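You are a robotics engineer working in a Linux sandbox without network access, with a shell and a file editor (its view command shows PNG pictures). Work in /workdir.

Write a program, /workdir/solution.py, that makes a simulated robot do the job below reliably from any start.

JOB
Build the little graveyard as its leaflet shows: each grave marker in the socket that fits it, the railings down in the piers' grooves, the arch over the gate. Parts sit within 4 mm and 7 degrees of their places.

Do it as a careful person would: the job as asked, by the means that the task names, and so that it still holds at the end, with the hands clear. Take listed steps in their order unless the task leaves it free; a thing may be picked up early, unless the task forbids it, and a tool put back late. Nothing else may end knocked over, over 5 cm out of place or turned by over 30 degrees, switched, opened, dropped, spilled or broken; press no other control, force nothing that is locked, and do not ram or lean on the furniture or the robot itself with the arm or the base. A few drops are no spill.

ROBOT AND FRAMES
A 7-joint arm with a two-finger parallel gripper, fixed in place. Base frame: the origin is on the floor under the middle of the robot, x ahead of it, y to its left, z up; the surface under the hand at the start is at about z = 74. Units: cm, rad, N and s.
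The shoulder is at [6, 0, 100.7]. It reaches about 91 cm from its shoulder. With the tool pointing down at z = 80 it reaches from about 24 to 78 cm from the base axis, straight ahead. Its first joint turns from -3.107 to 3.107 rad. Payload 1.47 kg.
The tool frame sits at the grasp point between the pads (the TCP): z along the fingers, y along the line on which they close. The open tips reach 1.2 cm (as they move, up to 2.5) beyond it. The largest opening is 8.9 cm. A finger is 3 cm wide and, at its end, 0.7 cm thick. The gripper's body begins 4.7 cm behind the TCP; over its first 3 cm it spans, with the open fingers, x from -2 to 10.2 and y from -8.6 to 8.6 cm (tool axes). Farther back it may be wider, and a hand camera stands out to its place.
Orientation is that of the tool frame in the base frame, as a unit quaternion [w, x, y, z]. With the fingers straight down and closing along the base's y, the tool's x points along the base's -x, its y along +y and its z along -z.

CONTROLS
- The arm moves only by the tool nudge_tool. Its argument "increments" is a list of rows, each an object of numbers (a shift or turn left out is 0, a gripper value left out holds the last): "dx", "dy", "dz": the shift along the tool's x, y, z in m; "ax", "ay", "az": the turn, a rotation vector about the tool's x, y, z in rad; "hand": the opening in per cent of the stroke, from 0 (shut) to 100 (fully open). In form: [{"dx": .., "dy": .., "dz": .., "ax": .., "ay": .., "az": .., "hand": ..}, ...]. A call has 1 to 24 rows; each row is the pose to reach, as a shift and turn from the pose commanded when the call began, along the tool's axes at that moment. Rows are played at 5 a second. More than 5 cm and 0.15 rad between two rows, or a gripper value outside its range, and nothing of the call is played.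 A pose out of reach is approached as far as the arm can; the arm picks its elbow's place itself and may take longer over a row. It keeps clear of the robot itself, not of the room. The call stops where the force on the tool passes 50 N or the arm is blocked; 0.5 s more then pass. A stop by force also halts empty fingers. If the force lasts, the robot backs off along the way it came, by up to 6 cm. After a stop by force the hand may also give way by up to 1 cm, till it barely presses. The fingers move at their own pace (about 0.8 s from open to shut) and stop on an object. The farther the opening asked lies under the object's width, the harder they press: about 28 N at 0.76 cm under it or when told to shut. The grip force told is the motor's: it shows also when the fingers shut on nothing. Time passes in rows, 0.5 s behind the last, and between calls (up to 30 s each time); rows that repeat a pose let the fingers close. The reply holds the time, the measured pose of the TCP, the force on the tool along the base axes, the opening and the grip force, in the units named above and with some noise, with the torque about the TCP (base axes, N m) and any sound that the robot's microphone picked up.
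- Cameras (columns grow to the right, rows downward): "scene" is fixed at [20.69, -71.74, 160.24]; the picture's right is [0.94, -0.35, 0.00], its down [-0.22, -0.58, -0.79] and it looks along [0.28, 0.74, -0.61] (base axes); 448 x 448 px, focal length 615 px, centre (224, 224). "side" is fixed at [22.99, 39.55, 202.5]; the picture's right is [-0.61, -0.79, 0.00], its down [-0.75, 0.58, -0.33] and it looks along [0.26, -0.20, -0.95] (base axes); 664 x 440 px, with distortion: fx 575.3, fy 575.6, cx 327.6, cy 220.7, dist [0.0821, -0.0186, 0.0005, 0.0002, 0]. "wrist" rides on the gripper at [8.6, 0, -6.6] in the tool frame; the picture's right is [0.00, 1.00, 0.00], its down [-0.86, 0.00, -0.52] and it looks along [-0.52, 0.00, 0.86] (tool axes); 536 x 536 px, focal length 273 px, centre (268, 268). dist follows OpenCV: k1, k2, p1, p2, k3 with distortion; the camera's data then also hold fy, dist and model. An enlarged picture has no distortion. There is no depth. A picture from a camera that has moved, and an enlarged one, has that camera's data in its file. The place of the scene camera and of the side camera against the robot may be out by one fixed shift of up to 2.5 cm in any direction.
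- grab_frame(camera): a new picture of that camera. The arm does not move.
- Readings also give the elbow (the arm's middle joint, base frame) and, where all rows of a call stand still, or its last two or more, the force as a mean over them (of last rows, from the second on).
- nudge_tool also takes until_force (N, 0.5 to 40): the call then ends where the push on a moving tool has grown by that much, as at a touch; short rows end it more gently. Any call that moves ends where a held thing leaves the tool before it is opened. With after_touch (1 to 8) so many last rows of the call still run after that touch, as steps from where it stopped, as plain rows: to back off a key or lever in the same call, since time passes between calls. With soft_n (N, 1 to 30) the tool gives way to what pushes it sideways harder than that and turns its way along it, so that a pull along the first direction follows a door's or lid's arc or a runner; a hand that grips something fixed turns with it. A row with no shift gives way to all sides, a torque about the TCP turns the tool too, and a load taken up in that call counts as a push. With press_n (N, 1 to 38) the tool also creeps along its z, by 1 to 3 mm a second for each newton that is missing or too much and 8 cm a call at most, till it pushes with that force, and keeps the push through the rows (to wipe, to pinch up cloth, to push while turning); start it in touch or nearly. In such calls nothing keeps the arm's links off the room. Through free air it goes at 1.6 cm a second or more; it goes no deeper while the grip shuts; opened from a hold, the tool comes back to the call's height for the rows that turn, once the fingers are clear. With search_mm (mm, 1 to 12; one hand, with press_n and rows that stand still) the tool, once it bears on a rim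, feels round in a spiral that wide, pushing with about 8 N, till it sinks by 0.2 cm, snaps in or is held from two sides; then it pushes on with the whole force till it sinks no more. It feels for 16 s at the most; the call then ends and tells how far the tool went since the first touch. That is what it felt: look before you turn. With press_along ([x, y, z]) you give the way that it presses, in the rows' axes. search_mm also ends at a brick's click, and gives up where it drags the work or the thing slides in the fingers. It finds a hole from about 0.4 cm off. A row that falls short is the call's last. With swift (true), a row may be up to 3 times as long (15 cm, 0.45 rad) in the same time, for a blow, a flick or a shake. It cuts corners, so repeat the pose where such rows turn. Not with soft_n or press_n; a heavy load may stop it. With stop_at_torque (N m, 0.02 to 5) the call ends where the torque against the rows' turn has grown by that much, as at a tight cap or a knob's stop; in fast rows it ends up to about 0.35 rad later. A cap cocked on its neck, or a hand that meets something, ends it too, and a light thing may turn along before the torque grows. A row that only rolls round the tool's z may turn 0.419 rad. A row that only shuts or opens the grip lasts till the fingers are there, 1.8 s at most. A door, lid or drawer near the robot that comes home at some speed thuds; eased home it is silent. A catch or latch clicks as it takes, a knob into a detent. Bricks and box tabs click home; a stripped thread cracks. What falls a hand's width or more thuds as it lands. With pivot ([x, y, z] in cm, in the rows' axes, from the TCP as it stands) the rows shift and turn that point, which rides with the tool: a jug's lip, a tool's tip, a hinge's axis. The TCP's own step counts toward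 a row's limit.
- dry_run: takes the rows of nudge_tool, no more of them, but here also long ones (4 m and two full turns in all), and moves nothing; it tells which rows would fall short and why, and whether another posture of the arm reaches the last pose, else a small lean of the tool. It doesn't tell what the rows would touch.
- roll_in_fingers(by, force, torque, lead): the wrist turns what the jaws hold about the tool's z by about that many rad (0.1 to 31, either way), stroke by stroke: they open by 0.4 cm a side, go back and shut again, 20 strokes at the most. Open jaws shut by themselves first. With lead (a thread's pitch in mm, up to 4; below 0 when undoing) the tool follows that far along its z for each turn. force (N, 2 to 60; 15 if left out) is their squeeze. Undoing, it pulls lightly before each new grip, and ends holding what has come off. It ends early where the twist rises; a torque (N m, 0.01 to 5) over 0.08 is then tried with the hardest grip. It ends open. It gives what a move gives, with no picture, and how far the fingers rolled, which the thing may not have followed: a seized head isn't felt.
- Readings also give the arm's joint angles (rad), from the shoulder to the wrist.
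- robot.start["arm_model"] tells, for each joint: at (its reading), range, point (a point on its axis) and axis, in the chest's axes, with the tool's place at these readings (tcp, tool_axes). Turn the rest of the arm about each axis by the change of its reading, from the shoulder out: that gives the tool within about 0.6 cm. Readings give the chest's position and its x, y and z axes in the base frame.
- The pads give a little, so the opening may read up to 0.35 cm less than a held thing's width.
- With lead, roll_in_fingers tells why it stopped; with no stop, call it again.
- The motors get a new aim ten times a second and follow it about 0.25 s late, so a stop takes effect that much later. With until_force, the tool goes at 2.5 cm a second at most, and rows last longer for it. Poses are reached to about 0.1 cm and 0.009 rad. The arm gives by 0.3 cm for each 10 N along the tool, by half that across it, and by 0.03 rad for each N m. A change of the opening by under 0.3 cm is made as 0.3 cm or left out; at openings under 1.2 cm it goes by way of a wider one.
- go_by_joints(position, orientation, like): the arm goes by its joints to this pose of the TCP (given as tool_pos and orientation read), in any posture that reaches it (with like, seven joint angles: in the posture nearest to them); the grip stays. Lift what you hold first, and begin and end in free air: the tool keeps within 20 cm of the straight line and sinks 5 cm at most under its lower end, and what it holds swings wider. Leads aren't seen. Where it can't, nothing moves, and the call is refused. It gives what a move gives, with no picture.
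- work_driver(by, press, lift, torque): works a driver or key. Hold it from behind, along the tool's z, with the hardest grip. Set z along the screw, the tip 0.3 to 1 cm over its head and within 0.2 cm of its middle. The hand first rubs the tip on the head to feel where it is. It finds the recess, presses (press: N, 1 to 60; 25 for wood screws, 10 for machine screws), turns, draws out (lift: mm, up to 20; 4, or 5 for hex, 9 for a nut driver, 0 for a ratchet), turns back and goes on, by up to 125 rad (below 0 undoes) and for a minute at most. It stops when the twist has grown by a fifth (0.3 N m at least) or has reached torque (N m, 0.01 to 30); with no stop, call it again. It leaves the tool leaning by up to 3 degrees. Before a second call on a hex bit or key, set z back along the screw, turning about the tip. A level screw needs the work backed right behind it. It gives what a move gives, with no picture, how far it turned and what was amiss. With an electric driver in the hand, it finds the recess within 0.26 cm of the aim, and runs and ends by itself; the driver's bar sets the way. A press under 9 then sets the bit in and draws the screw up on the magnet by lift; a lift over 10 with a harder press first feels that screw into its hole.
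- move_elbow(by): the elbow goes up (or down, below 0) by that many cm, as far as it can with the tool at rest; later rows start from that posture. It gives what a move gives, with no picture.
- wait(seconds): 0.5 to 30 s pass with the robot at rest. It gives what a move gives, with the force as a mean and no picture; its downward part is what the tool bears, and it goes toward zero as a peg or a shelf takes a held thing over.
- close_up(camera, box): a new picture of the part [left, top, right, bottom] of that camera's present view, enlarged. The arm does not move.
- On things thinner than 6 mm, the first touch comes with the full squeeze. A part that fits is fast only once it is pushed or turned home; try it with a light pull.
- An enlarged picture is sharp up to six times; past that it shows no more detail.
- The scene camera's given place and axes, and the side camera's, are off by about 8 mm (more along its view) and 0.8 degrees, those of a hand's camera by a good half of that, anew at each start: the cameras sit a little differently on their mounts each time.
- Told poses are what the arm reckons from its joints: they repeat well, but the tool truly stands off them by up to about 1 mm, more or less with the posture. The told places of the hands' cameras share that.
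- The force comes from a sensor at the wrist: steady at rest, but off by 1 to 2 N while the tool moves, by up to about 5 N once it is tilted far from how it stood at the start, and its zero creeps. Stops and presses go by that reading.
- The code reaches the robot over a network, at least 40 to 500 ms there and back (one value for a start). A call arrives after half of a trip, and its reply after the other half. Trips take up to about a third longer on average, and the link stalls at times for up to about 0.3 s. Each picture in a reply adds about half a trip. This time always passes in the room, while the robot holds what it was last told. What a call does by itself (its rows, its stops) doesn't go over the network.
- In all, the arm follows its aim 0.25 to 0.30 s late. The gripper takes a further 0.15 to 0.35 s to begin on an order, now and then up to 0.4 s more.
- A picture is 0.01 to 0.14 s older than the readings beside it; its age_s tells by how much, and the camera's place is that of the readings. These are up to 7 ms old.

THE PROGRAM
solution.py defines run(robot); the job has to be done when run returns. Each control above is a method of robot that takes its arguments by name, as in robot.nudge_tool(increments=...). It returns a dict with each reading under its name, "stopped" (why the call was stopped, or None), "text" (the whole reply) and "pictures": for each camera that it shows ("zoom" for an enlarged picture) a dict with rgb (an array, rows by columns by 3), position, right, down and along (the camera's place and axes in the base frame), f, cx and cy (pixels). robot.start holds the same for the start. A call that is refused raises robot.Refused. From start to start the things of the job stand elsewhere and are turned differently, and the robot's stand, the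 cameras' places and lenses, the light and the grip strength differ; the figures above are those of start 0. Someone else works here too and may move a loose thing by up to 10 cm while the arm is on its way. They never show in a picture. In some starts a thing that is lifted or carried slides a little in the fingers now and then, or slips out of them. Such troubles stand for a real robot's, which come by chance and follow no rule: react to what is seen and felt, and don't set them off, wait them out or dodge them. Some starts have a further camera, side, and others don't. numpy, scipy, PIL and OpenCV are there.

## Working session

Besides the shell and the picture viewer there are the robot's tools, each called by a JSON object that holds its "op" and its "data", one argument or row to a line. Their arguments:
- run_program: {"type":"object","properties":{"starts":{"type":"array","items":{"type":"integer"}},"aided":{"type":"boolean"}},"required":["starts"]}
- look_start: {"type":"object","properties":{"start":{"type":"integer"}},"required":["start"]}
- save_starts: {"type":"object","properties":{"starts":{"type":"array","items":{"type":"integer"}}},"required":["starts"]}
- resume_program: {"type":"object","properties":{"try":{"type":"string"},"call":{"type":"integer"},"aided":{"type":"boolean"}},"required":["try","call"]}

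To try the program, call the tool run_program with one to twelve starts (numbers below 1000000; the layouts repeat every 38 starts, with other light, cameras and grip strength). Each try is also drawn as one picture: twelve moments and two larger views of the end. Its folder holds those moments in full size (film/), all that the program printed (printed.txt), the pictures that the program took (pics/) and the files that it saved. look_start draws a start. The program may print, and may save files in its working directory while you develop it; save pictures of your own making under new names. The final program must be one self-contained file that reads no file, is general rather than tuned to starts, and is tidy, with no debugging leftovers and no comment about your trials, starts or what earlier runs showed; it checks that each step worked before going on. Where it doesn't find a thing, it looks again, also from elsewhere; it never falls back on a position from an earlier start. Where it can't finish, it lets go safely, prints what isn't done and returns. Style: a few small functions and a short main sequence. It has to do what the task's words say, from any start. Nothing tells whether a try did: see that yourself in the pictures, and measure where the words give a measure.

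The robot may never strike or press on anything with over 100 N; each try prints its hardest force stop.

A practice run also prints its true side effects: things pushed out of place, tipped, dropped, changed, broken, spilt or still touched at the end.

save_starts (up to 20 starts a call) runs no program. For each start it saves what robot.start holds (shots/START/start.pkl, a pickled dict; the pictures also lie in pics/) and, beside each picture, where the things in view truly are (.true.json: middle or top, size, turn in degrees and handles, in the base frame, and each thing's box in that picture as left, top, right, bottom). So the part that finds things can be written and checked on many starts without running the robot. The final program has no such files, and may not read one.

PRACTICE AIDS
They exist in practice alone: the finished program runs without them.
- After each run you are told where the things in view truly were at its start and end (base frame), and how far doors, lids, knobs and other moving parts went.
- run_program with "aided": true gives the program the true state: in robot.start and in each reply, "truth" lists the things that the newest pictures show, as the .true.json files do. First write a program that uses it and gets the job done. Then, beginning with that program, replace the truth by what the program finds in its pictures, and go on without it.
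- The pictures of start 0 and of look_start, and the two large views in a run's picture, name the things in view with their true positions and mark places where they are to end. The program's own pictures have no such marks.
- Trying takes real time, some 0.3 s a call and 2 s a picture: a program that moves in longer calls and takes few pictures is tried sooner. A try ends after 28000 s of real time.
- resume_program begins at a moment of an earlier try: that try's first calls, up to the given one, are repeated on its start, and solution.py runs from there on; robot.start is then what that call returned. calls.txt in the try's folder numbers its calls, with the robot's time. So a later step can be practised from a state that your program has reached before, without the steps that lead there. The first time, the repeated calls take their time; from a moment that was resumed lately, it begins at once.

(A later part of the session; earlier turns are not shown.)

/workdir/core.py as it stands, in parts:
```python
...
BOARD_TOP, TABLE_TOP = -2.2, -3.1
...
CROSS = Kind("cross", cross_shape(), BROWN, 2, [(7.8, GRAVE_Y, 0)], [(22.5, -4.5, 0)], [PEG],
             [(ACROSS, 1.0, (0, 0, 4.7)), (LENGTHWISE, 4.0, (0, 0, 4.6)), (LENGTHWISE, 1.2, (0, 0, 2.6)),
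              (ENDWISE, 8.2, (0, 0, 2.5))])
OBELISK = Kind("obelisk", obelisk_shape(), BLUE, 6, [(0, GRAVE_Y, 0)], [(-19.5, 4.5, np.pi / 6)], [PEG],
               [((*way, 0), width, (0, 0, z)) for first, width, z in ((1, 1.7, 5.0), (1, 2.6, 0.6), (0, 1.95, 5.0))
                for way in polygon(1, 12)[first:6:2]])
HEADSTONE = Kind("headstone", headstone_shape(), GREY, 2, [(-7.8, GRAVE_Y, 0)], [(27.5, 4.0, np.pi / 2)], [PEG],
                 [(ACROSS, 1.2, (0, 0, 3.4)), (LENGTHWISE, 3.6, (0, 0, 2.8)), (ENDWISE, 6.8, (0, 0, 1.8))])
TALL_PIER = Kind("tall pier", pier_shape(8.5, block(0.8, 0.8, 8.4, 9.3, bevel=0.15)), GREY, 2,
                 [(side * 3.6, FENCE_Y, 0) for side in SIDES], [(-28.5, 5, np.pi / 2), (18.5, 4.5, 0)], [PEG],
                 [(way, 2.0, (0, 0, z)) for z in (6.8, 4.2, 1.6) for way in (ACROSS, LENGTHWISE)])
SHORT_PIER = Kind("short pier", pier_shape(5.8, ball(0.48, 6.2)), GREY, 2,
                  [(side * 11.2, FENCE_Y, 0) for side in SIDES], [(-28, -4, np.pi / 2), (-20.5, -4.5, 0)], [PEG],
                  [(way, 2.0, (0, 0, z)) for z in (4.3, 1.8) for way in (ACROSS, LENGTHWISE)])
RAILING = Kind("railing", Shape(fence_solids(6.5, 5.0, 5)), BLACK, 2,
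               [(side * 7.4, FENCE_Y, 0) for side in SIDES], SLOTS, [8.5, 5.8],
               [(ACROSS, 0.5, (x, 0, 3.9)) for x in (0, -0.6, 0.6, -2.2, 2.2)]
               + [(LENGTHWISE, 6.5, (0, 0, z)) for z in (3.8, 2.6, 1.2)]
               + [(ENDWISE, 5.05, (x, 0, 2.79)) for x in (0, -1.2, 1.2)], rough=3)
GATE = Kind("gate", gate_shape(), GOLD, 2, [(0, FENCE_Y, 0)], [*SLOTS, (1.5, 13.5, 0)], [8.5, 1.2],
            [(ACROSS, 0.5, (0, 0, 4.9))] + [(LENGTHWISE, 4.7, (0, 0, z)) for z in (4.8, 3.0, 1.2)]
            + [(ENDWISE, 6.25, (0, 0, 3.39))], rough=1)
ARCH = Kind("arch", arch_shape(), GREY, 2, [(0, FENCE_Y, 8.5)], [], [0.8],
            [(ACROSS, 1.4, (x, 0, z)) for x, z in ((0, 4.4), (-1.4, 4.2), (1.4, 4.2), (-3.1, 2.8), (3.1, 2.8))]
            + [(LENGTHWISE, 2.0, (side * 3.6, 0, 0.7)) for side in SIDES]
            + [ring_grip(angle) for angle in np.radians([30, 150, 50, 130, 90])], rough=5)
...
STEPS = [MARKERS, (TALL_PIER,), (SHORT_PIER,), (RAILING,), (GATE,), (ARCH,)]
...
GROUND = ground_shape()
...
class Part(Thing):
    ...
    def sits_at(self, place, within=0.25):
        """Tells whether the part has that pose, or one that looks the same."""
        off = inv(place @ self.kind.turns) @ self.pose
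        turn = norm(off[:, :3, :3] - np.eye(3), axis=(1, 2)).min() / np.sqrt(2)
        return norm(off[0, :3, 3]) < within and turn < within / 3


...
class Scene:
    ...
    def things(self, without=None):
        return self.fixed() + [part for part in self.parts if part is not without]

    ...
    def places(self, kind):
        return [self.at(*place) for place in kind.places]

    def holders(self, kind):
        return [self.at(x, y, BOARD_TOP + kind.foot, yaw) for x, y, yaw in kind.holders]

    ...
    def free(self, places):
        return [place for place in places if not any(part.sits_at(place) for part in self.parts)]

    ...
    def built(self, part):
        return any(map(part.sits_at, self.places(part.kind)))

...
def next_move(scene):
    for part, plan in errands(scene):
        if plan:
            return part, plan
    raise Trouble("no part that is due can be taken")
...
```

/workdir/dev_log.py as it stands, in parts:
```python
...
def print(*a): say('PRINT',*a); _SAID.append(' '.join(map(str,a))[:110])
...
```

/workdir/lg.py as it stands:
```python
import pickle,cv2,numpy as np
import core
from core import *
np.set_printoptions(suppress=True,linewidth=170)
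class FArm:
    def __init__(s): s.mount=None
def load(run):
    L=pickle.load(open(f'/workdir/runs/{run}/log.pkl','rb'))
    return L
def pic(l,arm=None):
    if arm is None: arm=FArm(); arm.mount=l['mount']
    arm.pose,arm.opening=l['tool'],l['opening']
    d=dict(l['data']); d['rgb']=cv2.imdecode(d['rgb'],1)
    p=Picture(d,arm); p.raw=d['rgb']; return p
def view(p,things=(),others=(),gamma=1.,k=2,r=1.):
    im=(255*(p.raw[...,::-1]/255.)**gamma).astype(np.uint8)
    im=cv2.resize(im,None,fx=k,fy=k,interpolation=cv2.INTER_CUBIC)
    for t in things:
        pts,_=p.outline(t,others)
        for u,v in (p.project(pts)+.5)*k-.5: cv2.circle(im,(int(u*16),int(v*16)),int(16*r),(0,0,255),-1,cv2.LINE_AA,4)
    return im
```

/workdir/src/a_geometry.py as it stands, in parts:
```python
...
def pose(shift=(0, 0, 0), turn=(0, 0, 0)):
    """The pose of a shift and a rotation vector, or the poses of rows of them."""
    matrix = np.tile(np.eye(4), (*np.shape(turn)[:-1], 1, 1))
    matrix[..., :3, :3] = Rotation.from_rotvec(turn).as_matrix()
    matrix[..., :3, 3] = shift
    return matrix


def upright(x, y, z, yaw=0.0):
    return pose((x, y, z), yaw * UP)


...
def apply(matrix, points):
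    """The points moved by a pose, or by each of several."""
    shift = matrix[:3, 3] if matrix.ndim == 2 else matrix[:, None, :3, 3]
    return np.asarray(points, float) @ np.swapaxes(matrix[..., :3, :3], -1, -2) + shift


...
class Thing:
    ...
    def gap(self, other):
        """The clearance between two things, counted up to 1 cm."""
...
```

View /workdir/runs/020_start108/film.png

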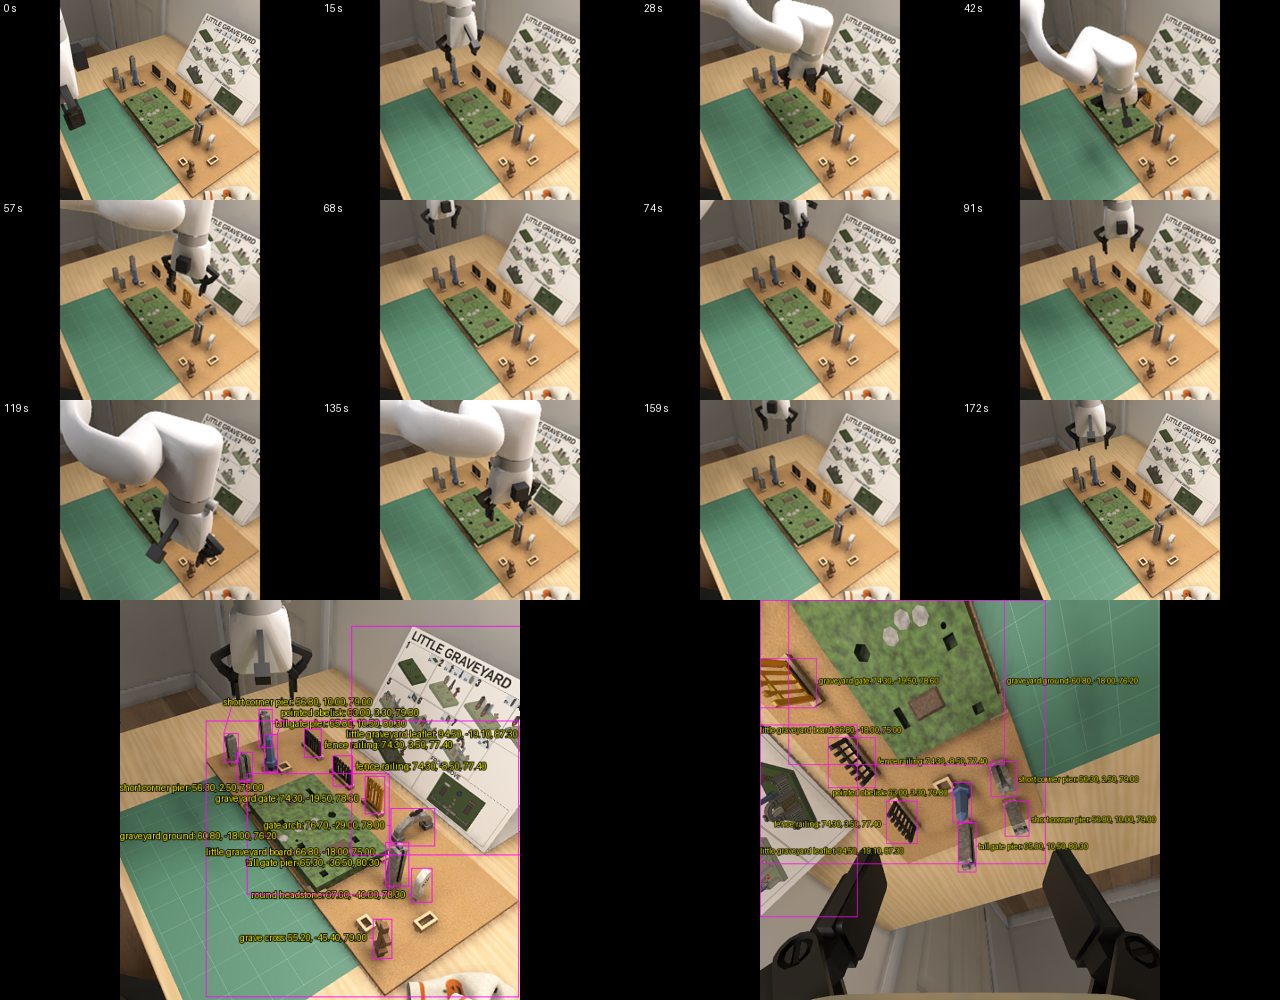

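{"op": "run_program", "data": {
  "starts": [112,113,114,115,116,117,118,119]
}}

```text
start 112: the program ran to its end; ended at 770 s after 351 calls; force stops 0; side effects: none; picture: runs/021_start112/film.png
truly, at the start (base frame, cm): short corner pier middle [51.3, 17.5, 79.0], turned -90.0 degrees; tall gate pier middle [60.8, 25.5, 80.3], turned 0.0 degrees; tall gate pier middle [60.3, -21.5, 80.3], turned -90.0 degrees; short corner pier middle [51.8, 25.0, 79.0], turned 0.0 degrees; fence railing middle [69.3, 18.5, 77.4], turned -90.0 degrees; fence railing middle [69.3, 6.5, 77.4], turned -90.0 degrees; graveyard gate middle [69.3, -4.5, 78.6], turned -90.0 degrees; gate arch middle [74.4, -21.2, 78.0], turned -122.0 degrees; round headstone middle [68.4, -33.4, 78.3], turned 77.0 degrees; pointed obelisk middle [72.8, 12.4, 79.8], turned 3.0 degrees; grave cross middle [40.2, -11.2, 78.1], turned 144.0 degrees; graveyard ground middle [55.8, -3.0, 76.2], turned -90.0 degrees; little graveyard board middle [61.8, -3.0, 75.0], turned -90.0 degrees
truly, at the end (base frame, cm): short corner pier middle [50.6, -14.2, 79.6], turned -90.0 degrees; tall gate pier middle [50.7, 0.6, 81.0], turned -90.0 degrees; tall gate pier middle [50.6, -6.6, 81.0], turned -90.0 degrees; short corner pier middle [50.7, 8.2, 79.6], turned -90.0 degrees; fence railing middle [50.7, 4.5, 79.6], turned -90.0 degrees; fence railing middle [50.6, -10.4, 79.6], turned -90.0 degrees; graveyard gate middle [50.7, -3.0, 79.6], turned -90.0 degrees; gate arch middle [50.7, -3.0, 88.7], turned -90.0 degrees; round headstone middle [60.1, 4.8, 78.9], turned 90.0 degrees; pointed obelisk middle [60.0, -3.0, 80.4], turned -150.0 degrees; grave cross middle [60.0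, -10.8, 79.6], turned 90.0 degrees; tea towel middle [54.8, -50.3, 76.0], its own corners [[54.2, -63.5, 74.1], [60.8, -52.1, 74.2], [49.1, -39.8, 74.1], [52.1, -58.7, 75.9]], 23% lying open; graveyard ground middle [55.8, -3.0, 76.2], turned -90.0 degrees; little graveyard board middle [61.8, -3.0, 75.0], turned -90.0 degrees

start 113: the program ran to its end; ended at 748 s after 353 calls; force stops 0; side effects: none; picture: runs/021_start113/film.png
truly, at the start (base frame, cm): short corner pier middle [51.3, 17.5, 79.0], turned -90.0 degrees; tall gate pier middle [60.8, 25.5, 80.3], turned 0.0 degrees; tall gate pier middle [60.3, -21.5, 80.3], turned -90.0 degrees; short corner pier middle [51.8, 25.0, 79.0], turned 0.0 degrees; fence railing middle [69.3, 18.5, 77.4], turned -90.0 degrees; fence railing middle [69.3, 6.5, 77.4], turned -90.0 degrees; graveyard gate middle [69.3, -4.5, 78.6], turned -90.0 degrees; gate arch middle [71.5, -19.9, 78.0], turned 88.0 degrees; round headstone middle [60.1, -33.1, 78.3], turned -134.0 degrees; pointed obelisk middle [65.8, 18.7, 79.8], turned -22.0 degrees; grave cross middle [52.8, -22.4, 79.0], turned -104.0 degrees; graveyard ground middle [55.8, -3.0, 76.2], turned -90.0 degrees; little graveyard board middle [61.8, -3.0, 75.0], turned -90.0 degrees
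truly, at the end (base frame, cm): short corner pier middle [50.6, -14.2, 79.6], turned -89.0 degrees; tall gate pier middle [50.7, 0.6, 81.0], turned -90.0 degrees; tall gate pier middle [50.6, -6.6, 81.0], turned -90.0 degrees; short corner pier middle [50.7, 8.2, 79.6], turned -90.0 degrees; fence railing middle [50.7, 4.4, 79.6], turned -90.0 degrees; fence railing middle [50.6, -10.3, 79.6], turned -90.0 degrees; graveyard gate middle [50.7, -3.0, 79.6], turned -90.0 degrees; gate arch middle [50.7, -3.0, 88.7], turned 90.0 degrees; round headstone middle [60.1, 4.9, 78.9], turned 90.0 degrees; pointed obelisk middle [60.0, -3.0, 80.4], turned -90.0 degrees; grave cross middle [60.0, -10.8, 79.6], turned -90.0 degrees; tea towel middle [54.8, -50.3, 76.0], its own corners [[54.2, -63.5, 74.1], [60.8, -52.1, 74.2], [49.1, -39.8, 74.1], [52.1, -58.7, 75.9]], 23% lying open; graveyard ground middle [55.8, -3.0, 76.2], turned -90.0 degrees; little graveyard board middle [61.8, -3.0, 75.0], turned -90.0 degrees

start 114: the program ran to its end; ended at 932 s after 414 calls; force stops 0; side effects: none; picture: runs/021_start114/film.png
truly, at the start (base frame, cm): short corner pier middle [51.3, 37.5, 79.0], turned -90.0 degrees; tall gate pier middle [60.8, 45.5, 80.3], turned 0.0 degrees; tall gate pier middle [60.3, -1.5, 80.3], turned -90.0 degrees; short corner pier middle [51.8, 45.0, 79.0], turned 0.0 degrees; fence railing middle [69.3, 38.5, 77.4], turned -90.0 degrees; fence railing middle [69.3, 26.5, 77.4], turned -90.0 degrees; graveyard gate middle [69.3, 15.5, 78.6], turned -90.0 degrees; gate arch middle [73.1, 4.4, 78.0], turned -152.0 degrees; round headstone middle [70.4, -12.2, 78.3], turned -37.0 degrees; pointed obelisk middle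 [73.1, 14.2, 79.8], turned -176.0 degrees; grave cross middle [39.6, 6.1, 78.1], turned 171.0 degrees; graveyard ground middle [55.8, 17.0, 76.2], turned -90.0 degrees; little graveyard board middle [61.8, 17.0, 75.0], turned -90.0 degrees
truly, at the end (base frame, cm): short corner pier middle [50.6, 5.9, 79.6], turned -90.0 degrees; tall gate pier middle [50.6, 20.6, 81.0], turned 90.0 degrees; tall gate pier middle [50.6, 13.5, 81.0], turned -90.0 degrees; short corner pier middle [50.6, 28.3, 79.6], turned 91.0 degrees; fence railing middle [50.6, 9.7, 79.6], turned -90.0 degrees; fence railing middle [50.6, 24.4, 79.6], turned -91.0 degrees; graveyard gate middle [50.6, 17.0, 79.6], turned -90.0 degrees; gate arch middle [50.6, 17.0, 88.7], turned -90.0 degrees; round headstone middle [60.0, 24.9, 78.9], turned 90.0 degrees; pointed obelisk middle [60.0, 17.1, 80.4], turned -90.0 degrees; grave cross middle [60.0, 9.2, 79.6], turned 90.0 degrees; tea towel middle [54.8, -30.3, 76.0], its own corners [[54.1, -43.5, 74.1], [60.7, -32.1, 74.2], [49.1, -19.8, 74.1], [52.0, -38.7, 75.9]], 23% lying open; graveyard ground middle [55.8, 17.0, 76.2], turned -90.0 degrees; little graveyard board middle [61.8, 17.0, 75.0], turned -90.0 degrees
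a move was stopped: stopped in row 6: the held thing left the tool; the commanded pose is now the measured one

start 115: the program ran to its end; ended at 1398 s after 591 calls; force stops 0; side effects: none; picture: runs/021_start115/film.png
truly, at the start (base frame, cm): short corner pier middle [56.3, 7.5, 79.0], turned -90.0 degrees; tall gate pier middle [65.8, 15.5, 80.3], turned 0.0 degrees; tall gate pier middle [65.3, -31.5, 80.3], turned -90.0 degrees; short corner pier middle [56.8, 15.0, 79.0], turned 0.0 degrees; fence railing middle [74.3, 8.5, 77.4], turned -90.0 degrees; fence railing middle [74.3, -3.5, 77.4], turned -90.0 degrees; graveyard gate middle [74.3, -14.5, 78.6], turned -90.0 degrees; gate arch middle [77.6, -23.3, 78.0], turned 114.0 degrees; round headstone middle [63.9, -36.6, 78.3], turned -27.0 degrees; pointed obelisk middle [81.0, -0.9, 79.8], turned 13.0 degrees; grave cross middle [37.5, -27.7, 78.1], turned -51.0 degrees; graveyard ground middle [60.8, -13.0, 76.2], turned -90.0 degrees; little graveyard board middle [66.8, -13.0, 75.0], turned -90.0 degrees
truly, at the end (base frame, cm): short corner pier middle [55.6, -24.2, 79.6], turned -89.0 degrees; tall gate pier middle [55.6, -16.6, 81.0], turned -91.0 degrees; tall gate pier middle [55.7, -9.4, 81.0], turned -90.0 degrees; short corner pier middle [55.7, -1.8, 79.6], turned -90.0 degrees; fence railing middle [55.7, -5.7, 79.6], turned -90.0 degrees; fence railing middle [55.6, -20.4, 79.6], turned -90.0 degrees; graveyard gate middle [55.7, -13.0, 79.6], turned -90.0 degrees; gate arch middle [55.6, -13.0, 88.7], turned 90.0 degrees; round headstone middle [65.0, -5.2, 78.9], turned 90.0 degrees; pointed obelisk middle [65.0, -13.0, 80.4], turned -90.0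 degrees; grave cross middle [65.1, -20.8, 79.6], turned 90.0 degrees; tea towel middle [59.8, -60.3, 76.0], its own corners [[59.2, -73.5, 74.1], [65.8, -62.1, 74.2], [54.1, -49.8, 74.1], [57.1, -68.7, 75.9]], 23% lying open; graveyard ground middle [60.8, -13.0, 76.2], turned -90.0 degrees; little graveyard board middle [66.8, -13.0, 75.0], turned -90.0 degrees
a move was stopped: stopped in row 5: the held thing left the tool; the commanded pose is now the measured one
a move was stopped: stopped in row 8: the held thing left the tool; the commanded pose is now the measured one
a move was stopped: stopped in row 9: the held thing left the tool; the commanded pose is now the measured one
a move was stopped: stopped in row 6: the held thing left the tool; the commanded pose is now the measured one

start 116: the program ran to its end; ended at 809 s after 341 calls; force stops 0; side effects: none; picture: runs/021_start116/film.png
truly, at the start (base frame, cm): short corner pier middle [56.3, 12.5, 79.0], turned -90.0 degrees; tall gate pier middle [65.8, 20.5, 80.3], turned 0.0 degrees; tall gate pier middle [65.3, -26.5, 80.3], turned -90.0 degrees; short corner pier middle [56.8, 20.0, 79.0], turned 0.0 degrees; fence railing middle [74.3, 13.5, 77.4], turned -90.0 degrees; fence railing middle [74.3, 1.5, 77.4], turned -90.0 degrees; graveyard gate middle [74.3, -9.5, 78.6], turned -90.0 degrees; gate arch middle [72.1, -20.5, 78.0], turned -87.0 degrees; round headstone middle [72.0, -31.3, 78.3], turned -16.0 degrees; pointed obelisk middle [78.6, -6.7, 79.8], turned 1.0 degrees; grave cross middle [46.3, -5.8, 78.1], turned -1.0 degrees; graveyard ground middle [60.8, -8.0, 76.2], turned -90.0 degrees; little graveyard board middle [66.8, -8.0, 75.0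], turned -90.0 degrees
truly, at the end (base frame, cm): short corner pier middle [55.6, -19.2, 79.6], turned -89.0 degrees; tall gate pier middle [55.6, -4.4, 81.0], turned -90.0 degrees; tall gate pier middle [55.7, -11.6, 81.0], turned -90.0 degrees; short corner pier middle [55.7, 3.2, 79.6], turned -90.0 degrees; fence railing middle [55.7, -0.6, 79.6], turned -91.0 degrees; fence railing middle [55.6, -15.4, 79.6], turned -91.0 degrees; graveyard gate middle [55.6, -8.0, 79.6], turned -90.0 degrees; gate arch middle [55.7, -8.0, 88.7], turned -90.0 degrees; round headstone middle [65.0, -0.2, 78.9], turned -90.0 degrees; pointed obelisk middle [65.0, -8.0, 80.4], turned -30.0 degrees; grave cross middle [65.1, -15.8, 79.6], turned -90.0 degrees; tea towel middle [59.8, -55.3, 76.0], its own corners [[59.2, -68.5, 74.1], [65.8, -57.1, 74.2], [54.1, -44.8, 74.1], [57.1, -63.7, 75.9]], 23% lying open; graveyard ground middle [60.8, -8.0, 76.2], turned -90.0 degrees; little graveyard board middle [66.8, -8.0, 75.0], turned -90.0 degrees

start 117: the program ran to its end; ended at 1111 s after 485 calls; force stops 0; side effects: none; picture: runs/021_start117/film.png
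truly, at the start (base frame, cm): short corner pier middle [56.3, 22.5, 79.0], turned -90.0 degrees; tall gate pier middle [65.8, 30.5, 80.3], turned 0.0 degrees; tall gate pier middle [65.3, -16.5, 80.3], turned -90.0 degrees; short corner pier middle [56.8, 30.0, 79.0], turned 0.0 degrees; fence railing middle [74.3, 23.5, 77.4], turned -90.0 degrees; fence railing middle [74.3, 11.5, 77.4], turned -90.0 degrees; graveyard gate middle [74.3, 0.5, 78.6], turned -90.0 degrees; gate arch middle [75.5, -17.1, 78.0], turned 157.0 degrees; round headstone middle [71.7, -30.2, 78.3], turned -28.0 degrees; pointed obelisk middle [72.7, -9.5, 79.8], turned -151.0 degrees; grave cross middle [61.1, -22.8, 79.0], turned -43.0 degrees; tea towel middle [59.8, -45.3, 76.0], its own corners [[59.1, -58.6, 74.1], [65.7, -47.1, 74.2], [54.1, -34.8, 74.1], [57.0, -53.8, 75.9]], 23% lying open; graveyard ground middle [60.8, 2.0, 76.2], turned -90.0 degrees; little graveyard board middle [66.8, 2.0, 75.0], turned -90.0 degrees
truly, at the end (base frame, cm): short corner pier middle [55.7, -9.2, 79.6], turned -90.0 degrees; tall gate pier middle [55.6, 5.6, 81.0], turned -89.0 degrees; tall gate pier middle [55.7, -1.6, 81.0], turned -90.0 degrees; short corner pier middle [55.6, 13.2, 79.6], turned -90.0 degrees; fence railing middle [55.6, 9.5, 79.6], turned 90.0 degrees; fence railing middle [55.7, -5.5, 79.6], turned -90.0 degrees; graveyard gate middle [55.7, 2.0, 79.6], turned -90.0 degrees; gate arch middle [55.7, 2.0, 88.7], turned 90.0 degrees; round headstone middle [65.1, 9.8, 78.9], turned 90.0 degrees; pointed obelisk middle [65.1, 2.0, 80.4], turned -150.0 degrees; grave cross middle [65.1, -5.8, 79.6], turned 90.0 degrees; tea towel middle [59.8, -45.3, 76.0], its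 own corners [[59.1, -58.6, 74.1], [65.7, -47.1, 74.2], [54.1, -34.8, 74.1], [57.0, -53.8, 75.9]], 23% lying open; graveyard ground middle [60.8, 2.0, 76.2], turned -90.0 degrees; little graveyard board middle [66.8, 2.0, 75.0], turned -90.0 degrees
the short pier does not go in
a move was stopped: stopped in row 8: the held thing left the tool; the commanded pose is now the measured one

start 118: the program ran to its end; ended at 4190 s after 1363 calls; force stops 0; side effects: none; picture: runs/021_start118/film.png
truly, at the start (base frame, cm): short corner pier middle [51.3, 7.5, 79.0], turned -90.0 degrees; tall gate pier middle [60.8, 15.5, 80.3], turned 0.0 degrees; tall gate pier middle [60.3, -31.5, 80.3], turned -90.0 degrees; short corner pier middle [51.8, 15.0, 79.0], turned 0.0 degrees; fence railing middle [69.3, 8.5, 77.4], turned -90.0 degrees; fence railing middle [69.3, -3.5, 77.4], turned -90.0 degrees; graveyard gate middle [69.3, -14.5, 78.6], turned -90.0 degrees; gate arch middle [71.3, -22.2, 78.0], turned -26.0 degrees; round headstone middle [60.2, -36.4, 78.3], turned 156.0 degrees; pointed obelisk middle [72.9, -8.5, 79.8], turned 66.0 degrees; grave cross middle [31.4, -19.3, 78.1], turned 147.0 degrees; graveyard ground middle [55.8, -13.0, 76.2], turned -90.0 degrees; little graveyard board middle [61.8, -13.0, 75.0], turned -90.0 degrees
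truly, at the end (base frame, cm): short corner pier middle [37.8, 7.0, 78.1], turned -90.0 degrees; tall gate pier middle [37.8, -13.0, 79.4], turned -90.0 degrees; tall gate pier middle [37.8, -3.0, 79.4], turned -90.0 degrees; short corner pier middle [37.9, -23.1, 78.1], turned -90.0 degrees; fence railing middle [69.3, 8.5, 77.4], turned -90.0 degrees; fence railing middle [69.3, -3.5, 77.4], turned -90.0 degrees; graveyard gate middle [69.3, -14.5, 78.6], turned -90.0 degrees; gate arch middle [37.8, -33.0, 77.1], turned -90.0 degrees; round headstone middle [60.0, -5.2, 78.9], turned 90.0 degrees; pointed obelisk middle [72.2, -2.0, 76.0], turned -4.0 degrees; grave cross middle [60.0, -20.8, 79.6], turned 90.0 degrees; graveyard ground middle [55.8, -13.0, 76.2], turned -90.0 degrees; little graveyard board middle [61.8, -13.0, 75.0], turned -90.0 degrees
a move was stopped: stopped in row 10: the held thing left the tool; the commanded pose is now the measured one
no part that is due can be taken
no part that is due can be taken
no part that is due can be taken
no part that is due can be taken
no part that is due can be taken
no part that is due can be taken
no part that is due can be taken
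no part that is due can be taken
no part that is due can be taken
no part that is due can be taken
no part that is due can be taken
no part that is due can be taken
no part that is due can be taken
Not done: obelisk, tall pier, short pier, railing, gate, arch

start 119: the program ran to its end; ended at 813 s after 349 calls; force stops 0; side effects: none; picture: runs/021_start119/film.png
truly, at the start (base frame, cm): short corner pier middle [56.3, 7.5, 79.0], turned -90.0 degrees; tall gate pier middle [65.8, 15.5, 80.3], turned 0.0 degrees; tall gate pier middle [65.3, -31.5, 80.3], turned -90.0 degrees; short corner pier middle [56.8, 15.0, 79.0], turned 0.0 degrees; fence railing middle [74.3, 8.5, 77.4], turned -90.0 degrees; fence railing middle [74.3, -3.5, 77.4], turned -90.0 degrees; graveyard gate middle [74.3, -14.5, 78.6], turned -90.0 degrees; gate arch middle [79.3, -31.1, 78.0], turned -116.0 degrees; round headstone middle [65.4, -37.1, 78.3], turned -170.0 degrees; pointed obelisk middle [80.3, -12.3, 79.8], turned 48.0 degrees; grave cross middle [40.8, -30.5, 78.1], turned -43.0 degrees; graveyard ground middle [60.8, -13.0, 76.2], turned -90.0 degrees; little graveyard board middle [66.8, -13.0, 75.0], turned -90.0 degrees
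truly, at the end (base frame, cm): short corner pier middle [55.6, -24.2, 79.6], turned -89.0 degrees; tall gate pier middle [55.7, -9.4, 81.0], turned -90.0 degrees; tall gate pier middle [55.6, -16.6, 81.0], turned -90.0 degrees; short corner pier middle [55.7, -1.8, 79.6], turned -90.0 degrees; fence railing middle [55.7, -5.6, 79.6], turned -90.0 degrees; fence railing middle [55.6, -20.4, 79.6], turned -90.0 degrees; graveyard gate middle [55.6, -13.0, 79.6], turned -90.0 degrees; gate arch middle [55.7, -13.0, 88.7], turned 90.0 degrees; round headstone middle [65.1, -5.2, 78.9], turned -90.0 degrees; pointed obelisk middle [65.1, -13.0, 80.4], turned 30.0 degrees; grave cross middle [65.1, -20.8, 79.6], turned 91.0 degrees; tea towel middle [59.8, -60.3, 76.0], its own corners [[59.2, -73.5, 74.1], [65.8, -62.1, 74.2], [54.1, -49.8, 74.1], [57.1, -68.7, 75.9]], 23% lying open; graveyard ground middle [60.8, -13.0, 76.2], turned -90.0 degrees; little graveyard board middle [66.8, -13.0, 75.0], turned -90.0 degrees
```

View /workdir/runs/021_start118/film.png

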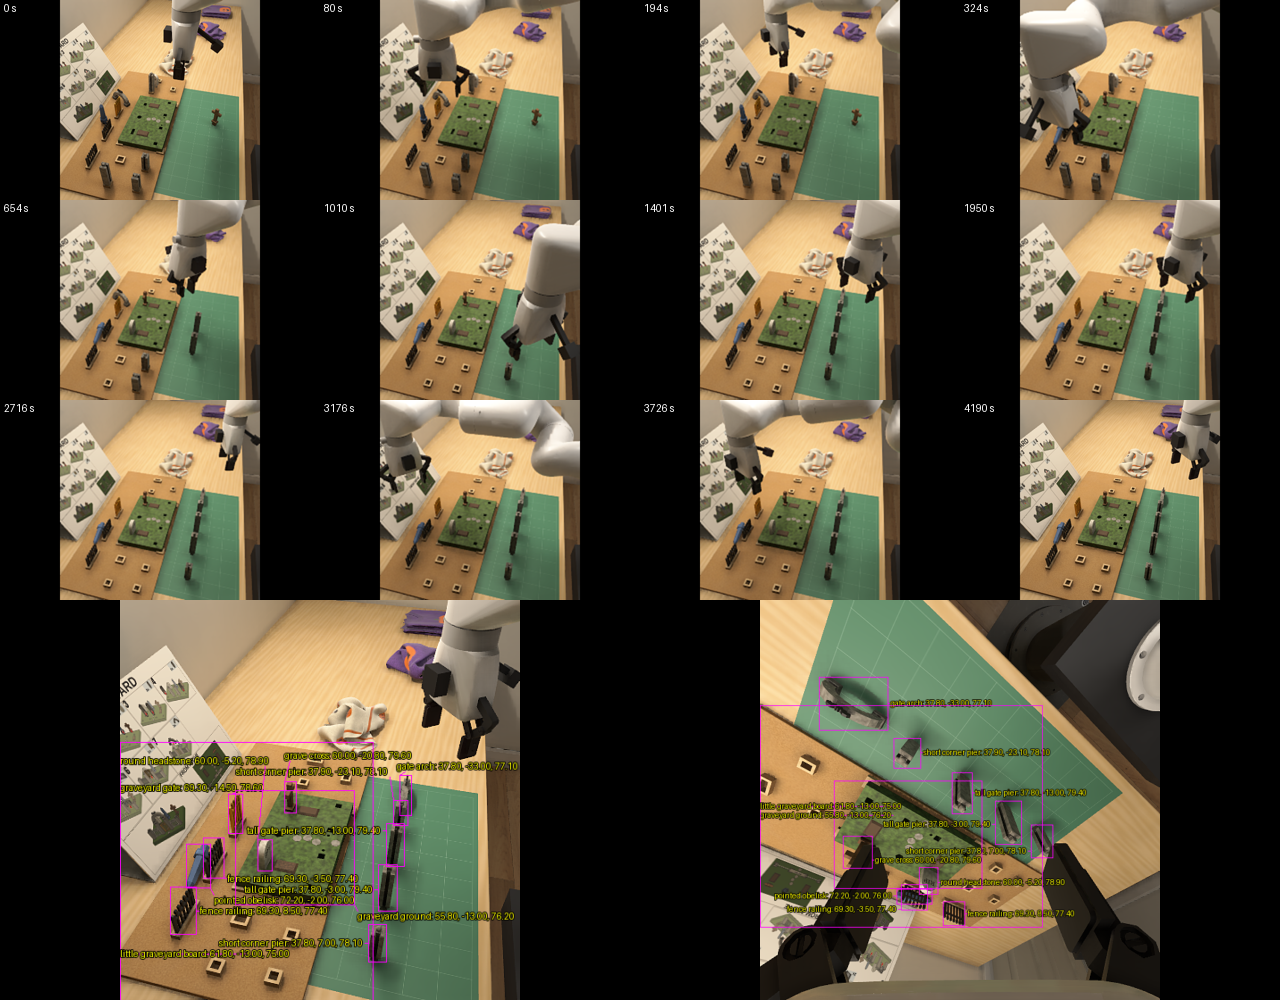

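```bash
cd /workdir; sort -k2 -n v/mem.txt | tail -2; sort -k3 -n v/mem.txt | tail -1; ls runs/021_start118/pics | wc -l; ls runs/021_start118/pics | tail -12; grep -n "close_up" runs/021_start118/calls.txt | sed -n '28,70p' | tr '\n' ';'
```

```text
bash: line 170: setsid: command not found
bash: line 170: setsid: command not found
1010
988_zoom.json
988_zoom.png
990_zoom.json
990_zoom.png
992_zoom.json
992_zoom.png
994_zoom.json
994_zoom.png
996_zoom.json
996_zoom.png
998_zoom.json
998_zoom.png
82:82 197.0 s close_up;84:84 201.6 s close_up;86:86 206.1 s close_up;88:88 210.7 s close_up;90:90 226.2 s close_up;92:92 230.7 s close_up;94:94 235.3 s close_up;98:98 242.8 s close_up;101:101 256.1 s close_up;104:104 262.8 s close_up;109:109 276.2 s close_up;111:111 282.0 s close_up;117:117 295.9 s close_up;119:119 300.5 s close_up;122:122 307.1 s close_up;132:132 329.5 s close_up;134:134 335.2 s close_up;136:136 340.9 s close_up;140:140 346.7 s close_up;142:142 351.7 s close_up;144:144 356.8 s close_up;146:146 360.4 s close_up;148:148 365.1 s close_up;152:152 372.5 s close_up;154:154 388.1 s close_up;156:156 392.7 s close_up;158:158 397.2 s close_up;162:162 404.5 s close_up;164:164 416.5 s close_up;166:166 421.0 s close_up;168:168 425.5 s close_up;172:172 432.9 s close_up;174:174 446.5 s close_up;176:176 451.1 s close_up;178:178 455.6 s close_up;182:182 463.1 s close_up;184:184 470.8 s close_up;187:187 478.1 s close_up;193:193 492.6 s close_up;195:195 498.4 s close_up;199:199 504.9 s close_up;203:203 511.1 s close_up;207:207 517.5 s close_up;
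```

```bash
cd /workdir; ls shots | tr '\n' ' '; ls shots/0 shots/0/pics; python3 -c "
import json,glob
for f in glob.glob('shots/5/**/*.true.json',recursive=True): print(f); print([ (t['name'],t['centre'],t['yaw']) for t in (lambda j: j if isinstance(j,list) else j['things'])(json.load(open(f)))])
" | cut -c1-900; python3 -c "
import pickle,numpy as np
GT=pickle.load(open('v/gt.pkl','rb')); print(len(GT))
for k,(n,p) in list(GT.items()): print(k,n,p[:3,3].round(1),p[2,:3].round(2))
" | head -50
```

```text
0 1 10 11 12 13 14 15 16 17 18 19 2 20 21 22 23 24 25 26 27 28 29 3 30 31 32 33 34 35 36 37 4 5 6 7 8 9 shots/0:
pics
start.pkl

shots/0/pics:
000_scene.json
000_scene.png
000_scene.true.json
000_side.json
000_side.png
000_side.true.json
000_wrist.json
000_wrist.png
000_wrist.true.json
shots/5/pics/000_wrist.true.json
[('short corner pier', [56.3, 7.5, 79.0], -90.0), ('tall gate pier', [65.8, 15.5, 80.3], 0.0), ('tall gate pier', [65.3, -31.5, 80.3], -90.0), ('short corner pier', [56.8, 15.0, 79.0], 0.0), ('fence railing', [74.3, 8.5, 77.4], -90.0), ('fence railing', [74.3, -3.5, 77.4], -90.0), ('graveyard gate', [74.3, -14.5, 78.6], -90.0), ('gate arch', [79.3, -31.1, 78.0], -116.0), ('round headstone', [65.4, -37.1, 78.3], -170.0), ('pointed obelisk', [80.3, -12.3, 79.8], 48.0), ('grave cross', [40.8, -30.5, 78.1], -43.0), ('graveyard ground', [60.8, -13.0, 76.2], -90.0), ('little graveyard board', [66.8, -13.0, 75.0], -90.0)]
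shots/5/pics/000_side.true.json
[('short corner pier', [56.3, 7.5, 79.0], -90.0), ('tall gate pier', [65.8, 15.5, 80.3], 0.0), ('tall gate pier', [65.3, -31.5, 80.3], -90.0), ('short corner pier', [56.8, 15.0, 79.0], 0.0), ('fence railing', [74.3, 8.5, 77.4], -90.0), ('fence railing', [74.3, -3.5, 77.4], -90.0), ('graveyard gate', [74.3, -14.5, 78.6], -90.0), ('gate arch', [79.3, -31.1, 78.0], -116.0), ('round headstone', [65.4, -37.1, 78.3], -170.0), ('pointed obelisk', [80.3, -12.3, 79.8], 48.0), ('grave cross', [40.8, -30.5, 78.1], -43.0), ('graveyard ground', [60.8, -13.0, 76.2], -90.0), ('little graveyard board', [66.8, -13.0, 75.0], -90.0)]
shots/5/pics/000_scene.true.json
[('short corner pier', [56.3, 7.5, 79.0], -90.0), ('tall gate pier', [65.8, 15.5, 80.3], 0.0), ('tall gate pier', [65.3, -31.5, 80.3], -90.0), ('short corner pier', [56.8, 15.0, 79.0], 0.0), ('fence railing', [74.3, 8.5, 77.4], -90.0), ('fence railing', [74.3, -3.5, 77.4], -90.0), ('graveyard gate', [74.3, -14.5, 78.6], -90.0), ('gate arch', [79.3, -31.1, 78.0], -116.0), ('round headstone', [65.4, -37.1, 78.3], -170.0), ('pointed obelisk', [80.3, -12.3, 79.8], 48.0), ('grave cross', [40.8, -30.5, 78.1], -43.0), ('graveyard ground', [60.8, -13.0, 76.2], -90.0), ('little graveyard board', [66.8, -13.0, 75.0], -90.0)]
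41
('20', (52.9, 6.2, 82.5)) tall pier [53.   6.2 78.6] [0. 0. 1.]
('20', (60.5, -14.4, 77.7)) headstone [ 61.7 -13.1  77.7] [ 0. -1.  0.]
('20', (59.6, 19.1, 76.7)) obelisk [58.8 16.  77.7] [-0.81 -0.49 -0.31]
('20', (52.8, -5.9, 81.2)) cross [52.8 -6.  78.6] [0. 0. 1.]
('21', (60.3, 21.9, 78.7)) railing [60.3 20.6 76.6] [ 0.52 -0.01  0.85]
('21', (69.1, 16.2, 76.1)) railing [66.7 16.2 76.2] [ 0. -1.  0.]
('21', (45.7, 7.5, 76.1)) gate [47.9  7.5 77.5] [-0.    0.85 -0.53]
('21', (53.4, 3.8, 80.6)) arch [55.   3.9 77.9] [-0.05 -0.49  0.87]
('22', (69.7, 10.1, 76.1)) railing [72.1 10.1 76.1] [-0.01 -1.    0.02]
('22', (52.7, -17.5, 79.4)) railing [ 53.7 -17.8  77.2] [ 0.01 -0.43  0.9 ]
('22', (64.9, -14.3, 76.9)) gate [ 67.1 -14.7  75.8] [0.08 0.9  0.44]
('22', (65.3, -32.2, 78.0)) arch [ 65.2 -32.2  74.9] [-0.01 -0.    1.  ]
('23', (51.0, 6.3, 81.2)) short pier [51.   6.3 78.7] [0. 0. 1.]
('23', (65.5, 27.3, 75.9)) tall pier [63.6 30.7 76. ] [-0.  1.  0.]
('23', (57.1, -17.9, 75.9)) tall pier [ 58.  -14.2  76. ] [-0.  1.  0.]
('23', (51.0, 24.0, 79.0)) short pier [51.  24.  76.5] [ 0. -0.  1.]
('24', (59.7, 20.0, 75.8)) railing [62.3 19.9 75.9] [-0.2  -0.98 -0.02]
('24', (55.4, -3.4, 77.3)) railing [57.9 -3.3 77.3] [ 0.   -1.    0.01]
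('24', (71.4, -9.2, 76.3)) gate [70.2 -7.1 75.5] [ 0.   -0.95  0.32]
('25', (52.2, 22.1, 75.9)) tall pier [55.9 21.  76. ] [-1.  0.  0.]
('25', (65.3, -34.4, 75.5)) headstone [ 66.8 -33.3  75.6] [-0.  1. -0.]
('26', (41.5, -0.6, 75.0)) short pier [44.  -0.  74.9] [-1. -0.  0.]
('26', (53.5, -12.1, 82.5)) tall pier [ 53.5 -12.1  78.6] [ 0. -0.  1.]
('26', (59.5, -41.1, 81.5)) tall pier [ 59.5 -41.1  77.6] [ 0. -0.  1.]
('26', (51.0, -6.0, 79.0)) short pier [51.  -6.  76.4] [-0.  0.  1.]
('27', (53.4, -3.3, 82.5)) tall pier [53.4 -3.3 78.7] [0. 0. 1.]
('27', (73.2, -23.3, 78.0)) arch [ 73.2 -23.4  74.9] [ 0. -0.  1.]
('27', (64.6, -26.9, 76.7)) headstone [ 63.8 -28.5  76.7] [-0.79 -0.62  0.  ]
('28', (68.8, 12.7, 78.4)) railing [68.7 12.8 75.8] [-0.  0.  1.]
('28', (66.3, 0.9, 76.7)) railing [68.7  1.1 76.1] [0.   0.97 0.25]
('28', (51.7, -8.0, 80.2)) gate [50.8 -7.9 77.8] [-0.    0.31  0.95]
('29', (62.5, 4.6, 76.0)) railing [64.8  4.4 75.1] [-0.02  0.94  0.34]
('29', (63.2, -9.3, 79.6)) railing [63.2 -9.3 77. ] [ 0. -0.  1.]
('29', (73.2, -7.8, 75.1)) gate [ 72.7 -10.3  75.1] [-0. -1. -0.]
('29', (70.3, -31.9, 78.0)) arch [ 70.3 -32.   74.9] [0. 0. 1.]
('30', (63.9, 35.6, 75.1)) railing [66.6 35.5 75.4] [-0.    1.   -0.01]
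('31', (58.6, 19.7, 80.3)) tall pier [58.6 19.7 76.4] [ 0. -0.  1.]
('31', (60.9, -0.3, 80.5)) headstone [60.9 -0.3 78.6] [ 0. -0.  1.]
('31', (52.5, 13.0, 77.0)) obelisk [53.8 15.9 76.1] [-0.01  0.96  0.26]
('31', (44.2, -20.0, 75.9)) cross [ 46.7 -20.7  75.6] [-1.   -0.    0.07]
('27', (52.5, -40.4, 75.6)) cross [ 53.8 -38.3  75.7] [ 0.    1.   -0.05]
```

```bash
cd /workdir; cat > mc.py <<'EOF'
# planner on parts fallen near their own starting places:  mc.py first last [only-file]
from lg import *
import sys,time,json,glob
N={'grave cross':CROSS,'pointed obelisk':OBELISK,'round headstone':HEADSTONE,'tall gate pier':TALL_PIER,'short corner pier':SHORT_PIER,'fence railing':RAILING,'graveyard gate':GATE,'gate arch':ARCH}
def layout(n):
    T={}
    for f in glob.glob(f'shots/{n}/pics/*.true.json'):
        j=json.load(open(f))
        for t in (j if isinstance(j,list) else j['things']): T[t['name'],tuple(t['centre'])]=t
    T=list(T.values()); g=[t for t in T if t['name']=='graveyard ground']
    if g: gx,gy=g[0]['centre'][:2]
    else:
        c=[t for t in T if t['name']=='graveyard gate'][0]['centre']; gx,gy=c[0]-13.5,c[1]+1.5
    sc=Scene(Thing(GROUND,upright(gx,gy,77.1,-np.pi/2)),None,[],[])
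    for t in T:
        if t['name'] in N:
            k=N[t['name']]; p=Part(k.shape,upright(*t['centre'][:2],t['centre'][2]-t['size'][2]/2+k.foot,np.radians(t['yaw'])),k)
            for h in sc.holders(k):
                if p.sits_at(h,.5): p.pose=h
            sc.parts.append(p)
    return sc
def rest(k,rng):
    if k is OBELISK: return pose(turn=(np.pi/2+.07,0,0))
    if k is CROSS: return pose(turn=(np.pi/2+.05,0,0))
    if k is ARCH: return pose(turn=(np.pi/2+.075,0,0))
    if k in (TALL_PIER,SHORT_PIER): return pose(turn=(np.pi/2,0,0))@upright(0,0,0,rng.integers(2)*np.pi/2)
    return pose(turn=(np.pi/2,0,0))
def case(i):
    rng=np.random.default_rng(i)
    while True:
        sc=layout(rng.integers(38))
        if len(sc.parts)==11: break
    part=sc.parts[rng.integers(11)]; k=part.kind; c0=part.centre
    step=[i for i,st in enumerate(STEPS) if k in st][0]
    for p in sc.parts:
        s=[i for i,st in enumerate(STEPS) if p.kind in st][0]
        if p is not part and (s<step or s==step and rng.random()<.5): p.pose=sc.free(sc.places(p.kind))[0]
    while True:
        post=upright(0,0,0,rng.uniform(0,6.3))@rest(k,rng); c=apply(post,k.shape.centre); xy=c0[:2]+rng.normal(0,4,2)
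        x,y,_=apply(inv(sc.ground.pose),(*xy,0))
        z=77.1+(0 if abs(x)<13 and abs(y)<8 else BOARD_TOP if abs(x)<33 and -9<y<21 else TABLE_TOP)
        part.pose=pose((xy[0]-c[0],xy[1]-c[1],z+.03-Thing(k.shape,post).bottom))@post
        if min(part.gap(o) for o in sc.things(part))>0.02: return sc,part
def play(sc,target):
    out=[]; moved={target}
    for _ in range(12):
        if sc.built(target) and all(p.pose[2,2]>.99 for p in moved): return out+['done']
        try: part,plan=next_move(sc)
        except Trouble: return out+['STUCK']
        part.pose=plan.goal; moved.add(part)
        if part is target or not sc.built(part) or plan.depth<1:
            out.append(part.kind.name[:3]+('' if sc.built(part) else '>'+('B' if plan.goal[2,2]>.9 else 'D'))+f' w{plan.width} d{plan.depth}')
    return out+['LONG']
if __name__=='__main__':
    ids=range(int(sys.argv[1]),int(sys.argv[2])) if sys.argv[1]!='-' else map(int,sys.argv[2:])
    for i in ids:
        sc,part=case(i); t0=time.time(); at=apply(inv(sc.ground.pose),part.centre)[:2].round(); up=(inv(sc.ground.pose)@part.pose)[:2,2].round(1)
        print(i,part.kind.name,'g',sc.ground.pose[:2,3].round(),'at',at,'up',up,play(sc,part),f'{time.time()-t0:.0f}s',flush=True)
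EOF
export OMP_NUM_THREADS=1; (timeout 560 python3 mc.py 0 80 > o1.txt 2>&1 &); timeout 560 python3 mc.py 80 160 > o2.txt 2>&1; sleep 2; cat o1.txt o2.txt | wc -l; cat o1.txt o2.txt | grep -v "'done'" | cut -c1-230
```

```text
160
107 arch g [ 56. -13.] at [12. 18.] up [-1.  0.] ['arc>D w2.0 d0.55', 'STUCK'] 6s
125 obelisk g [56.  7.] at [-2. 17.] up [-0.5 -0.9] ['sho>B w2.0 d1.0', 'tal>B w2.0 d1.0', 'tal>B w2.0 d1.0', 'tal>B w2.0 d1.0', 'sho>B w2.0 d1.0', 'sho>B w2.0 d1.0', 'arc>B w1.4 d1.0', 'STUCK'] 424s
```

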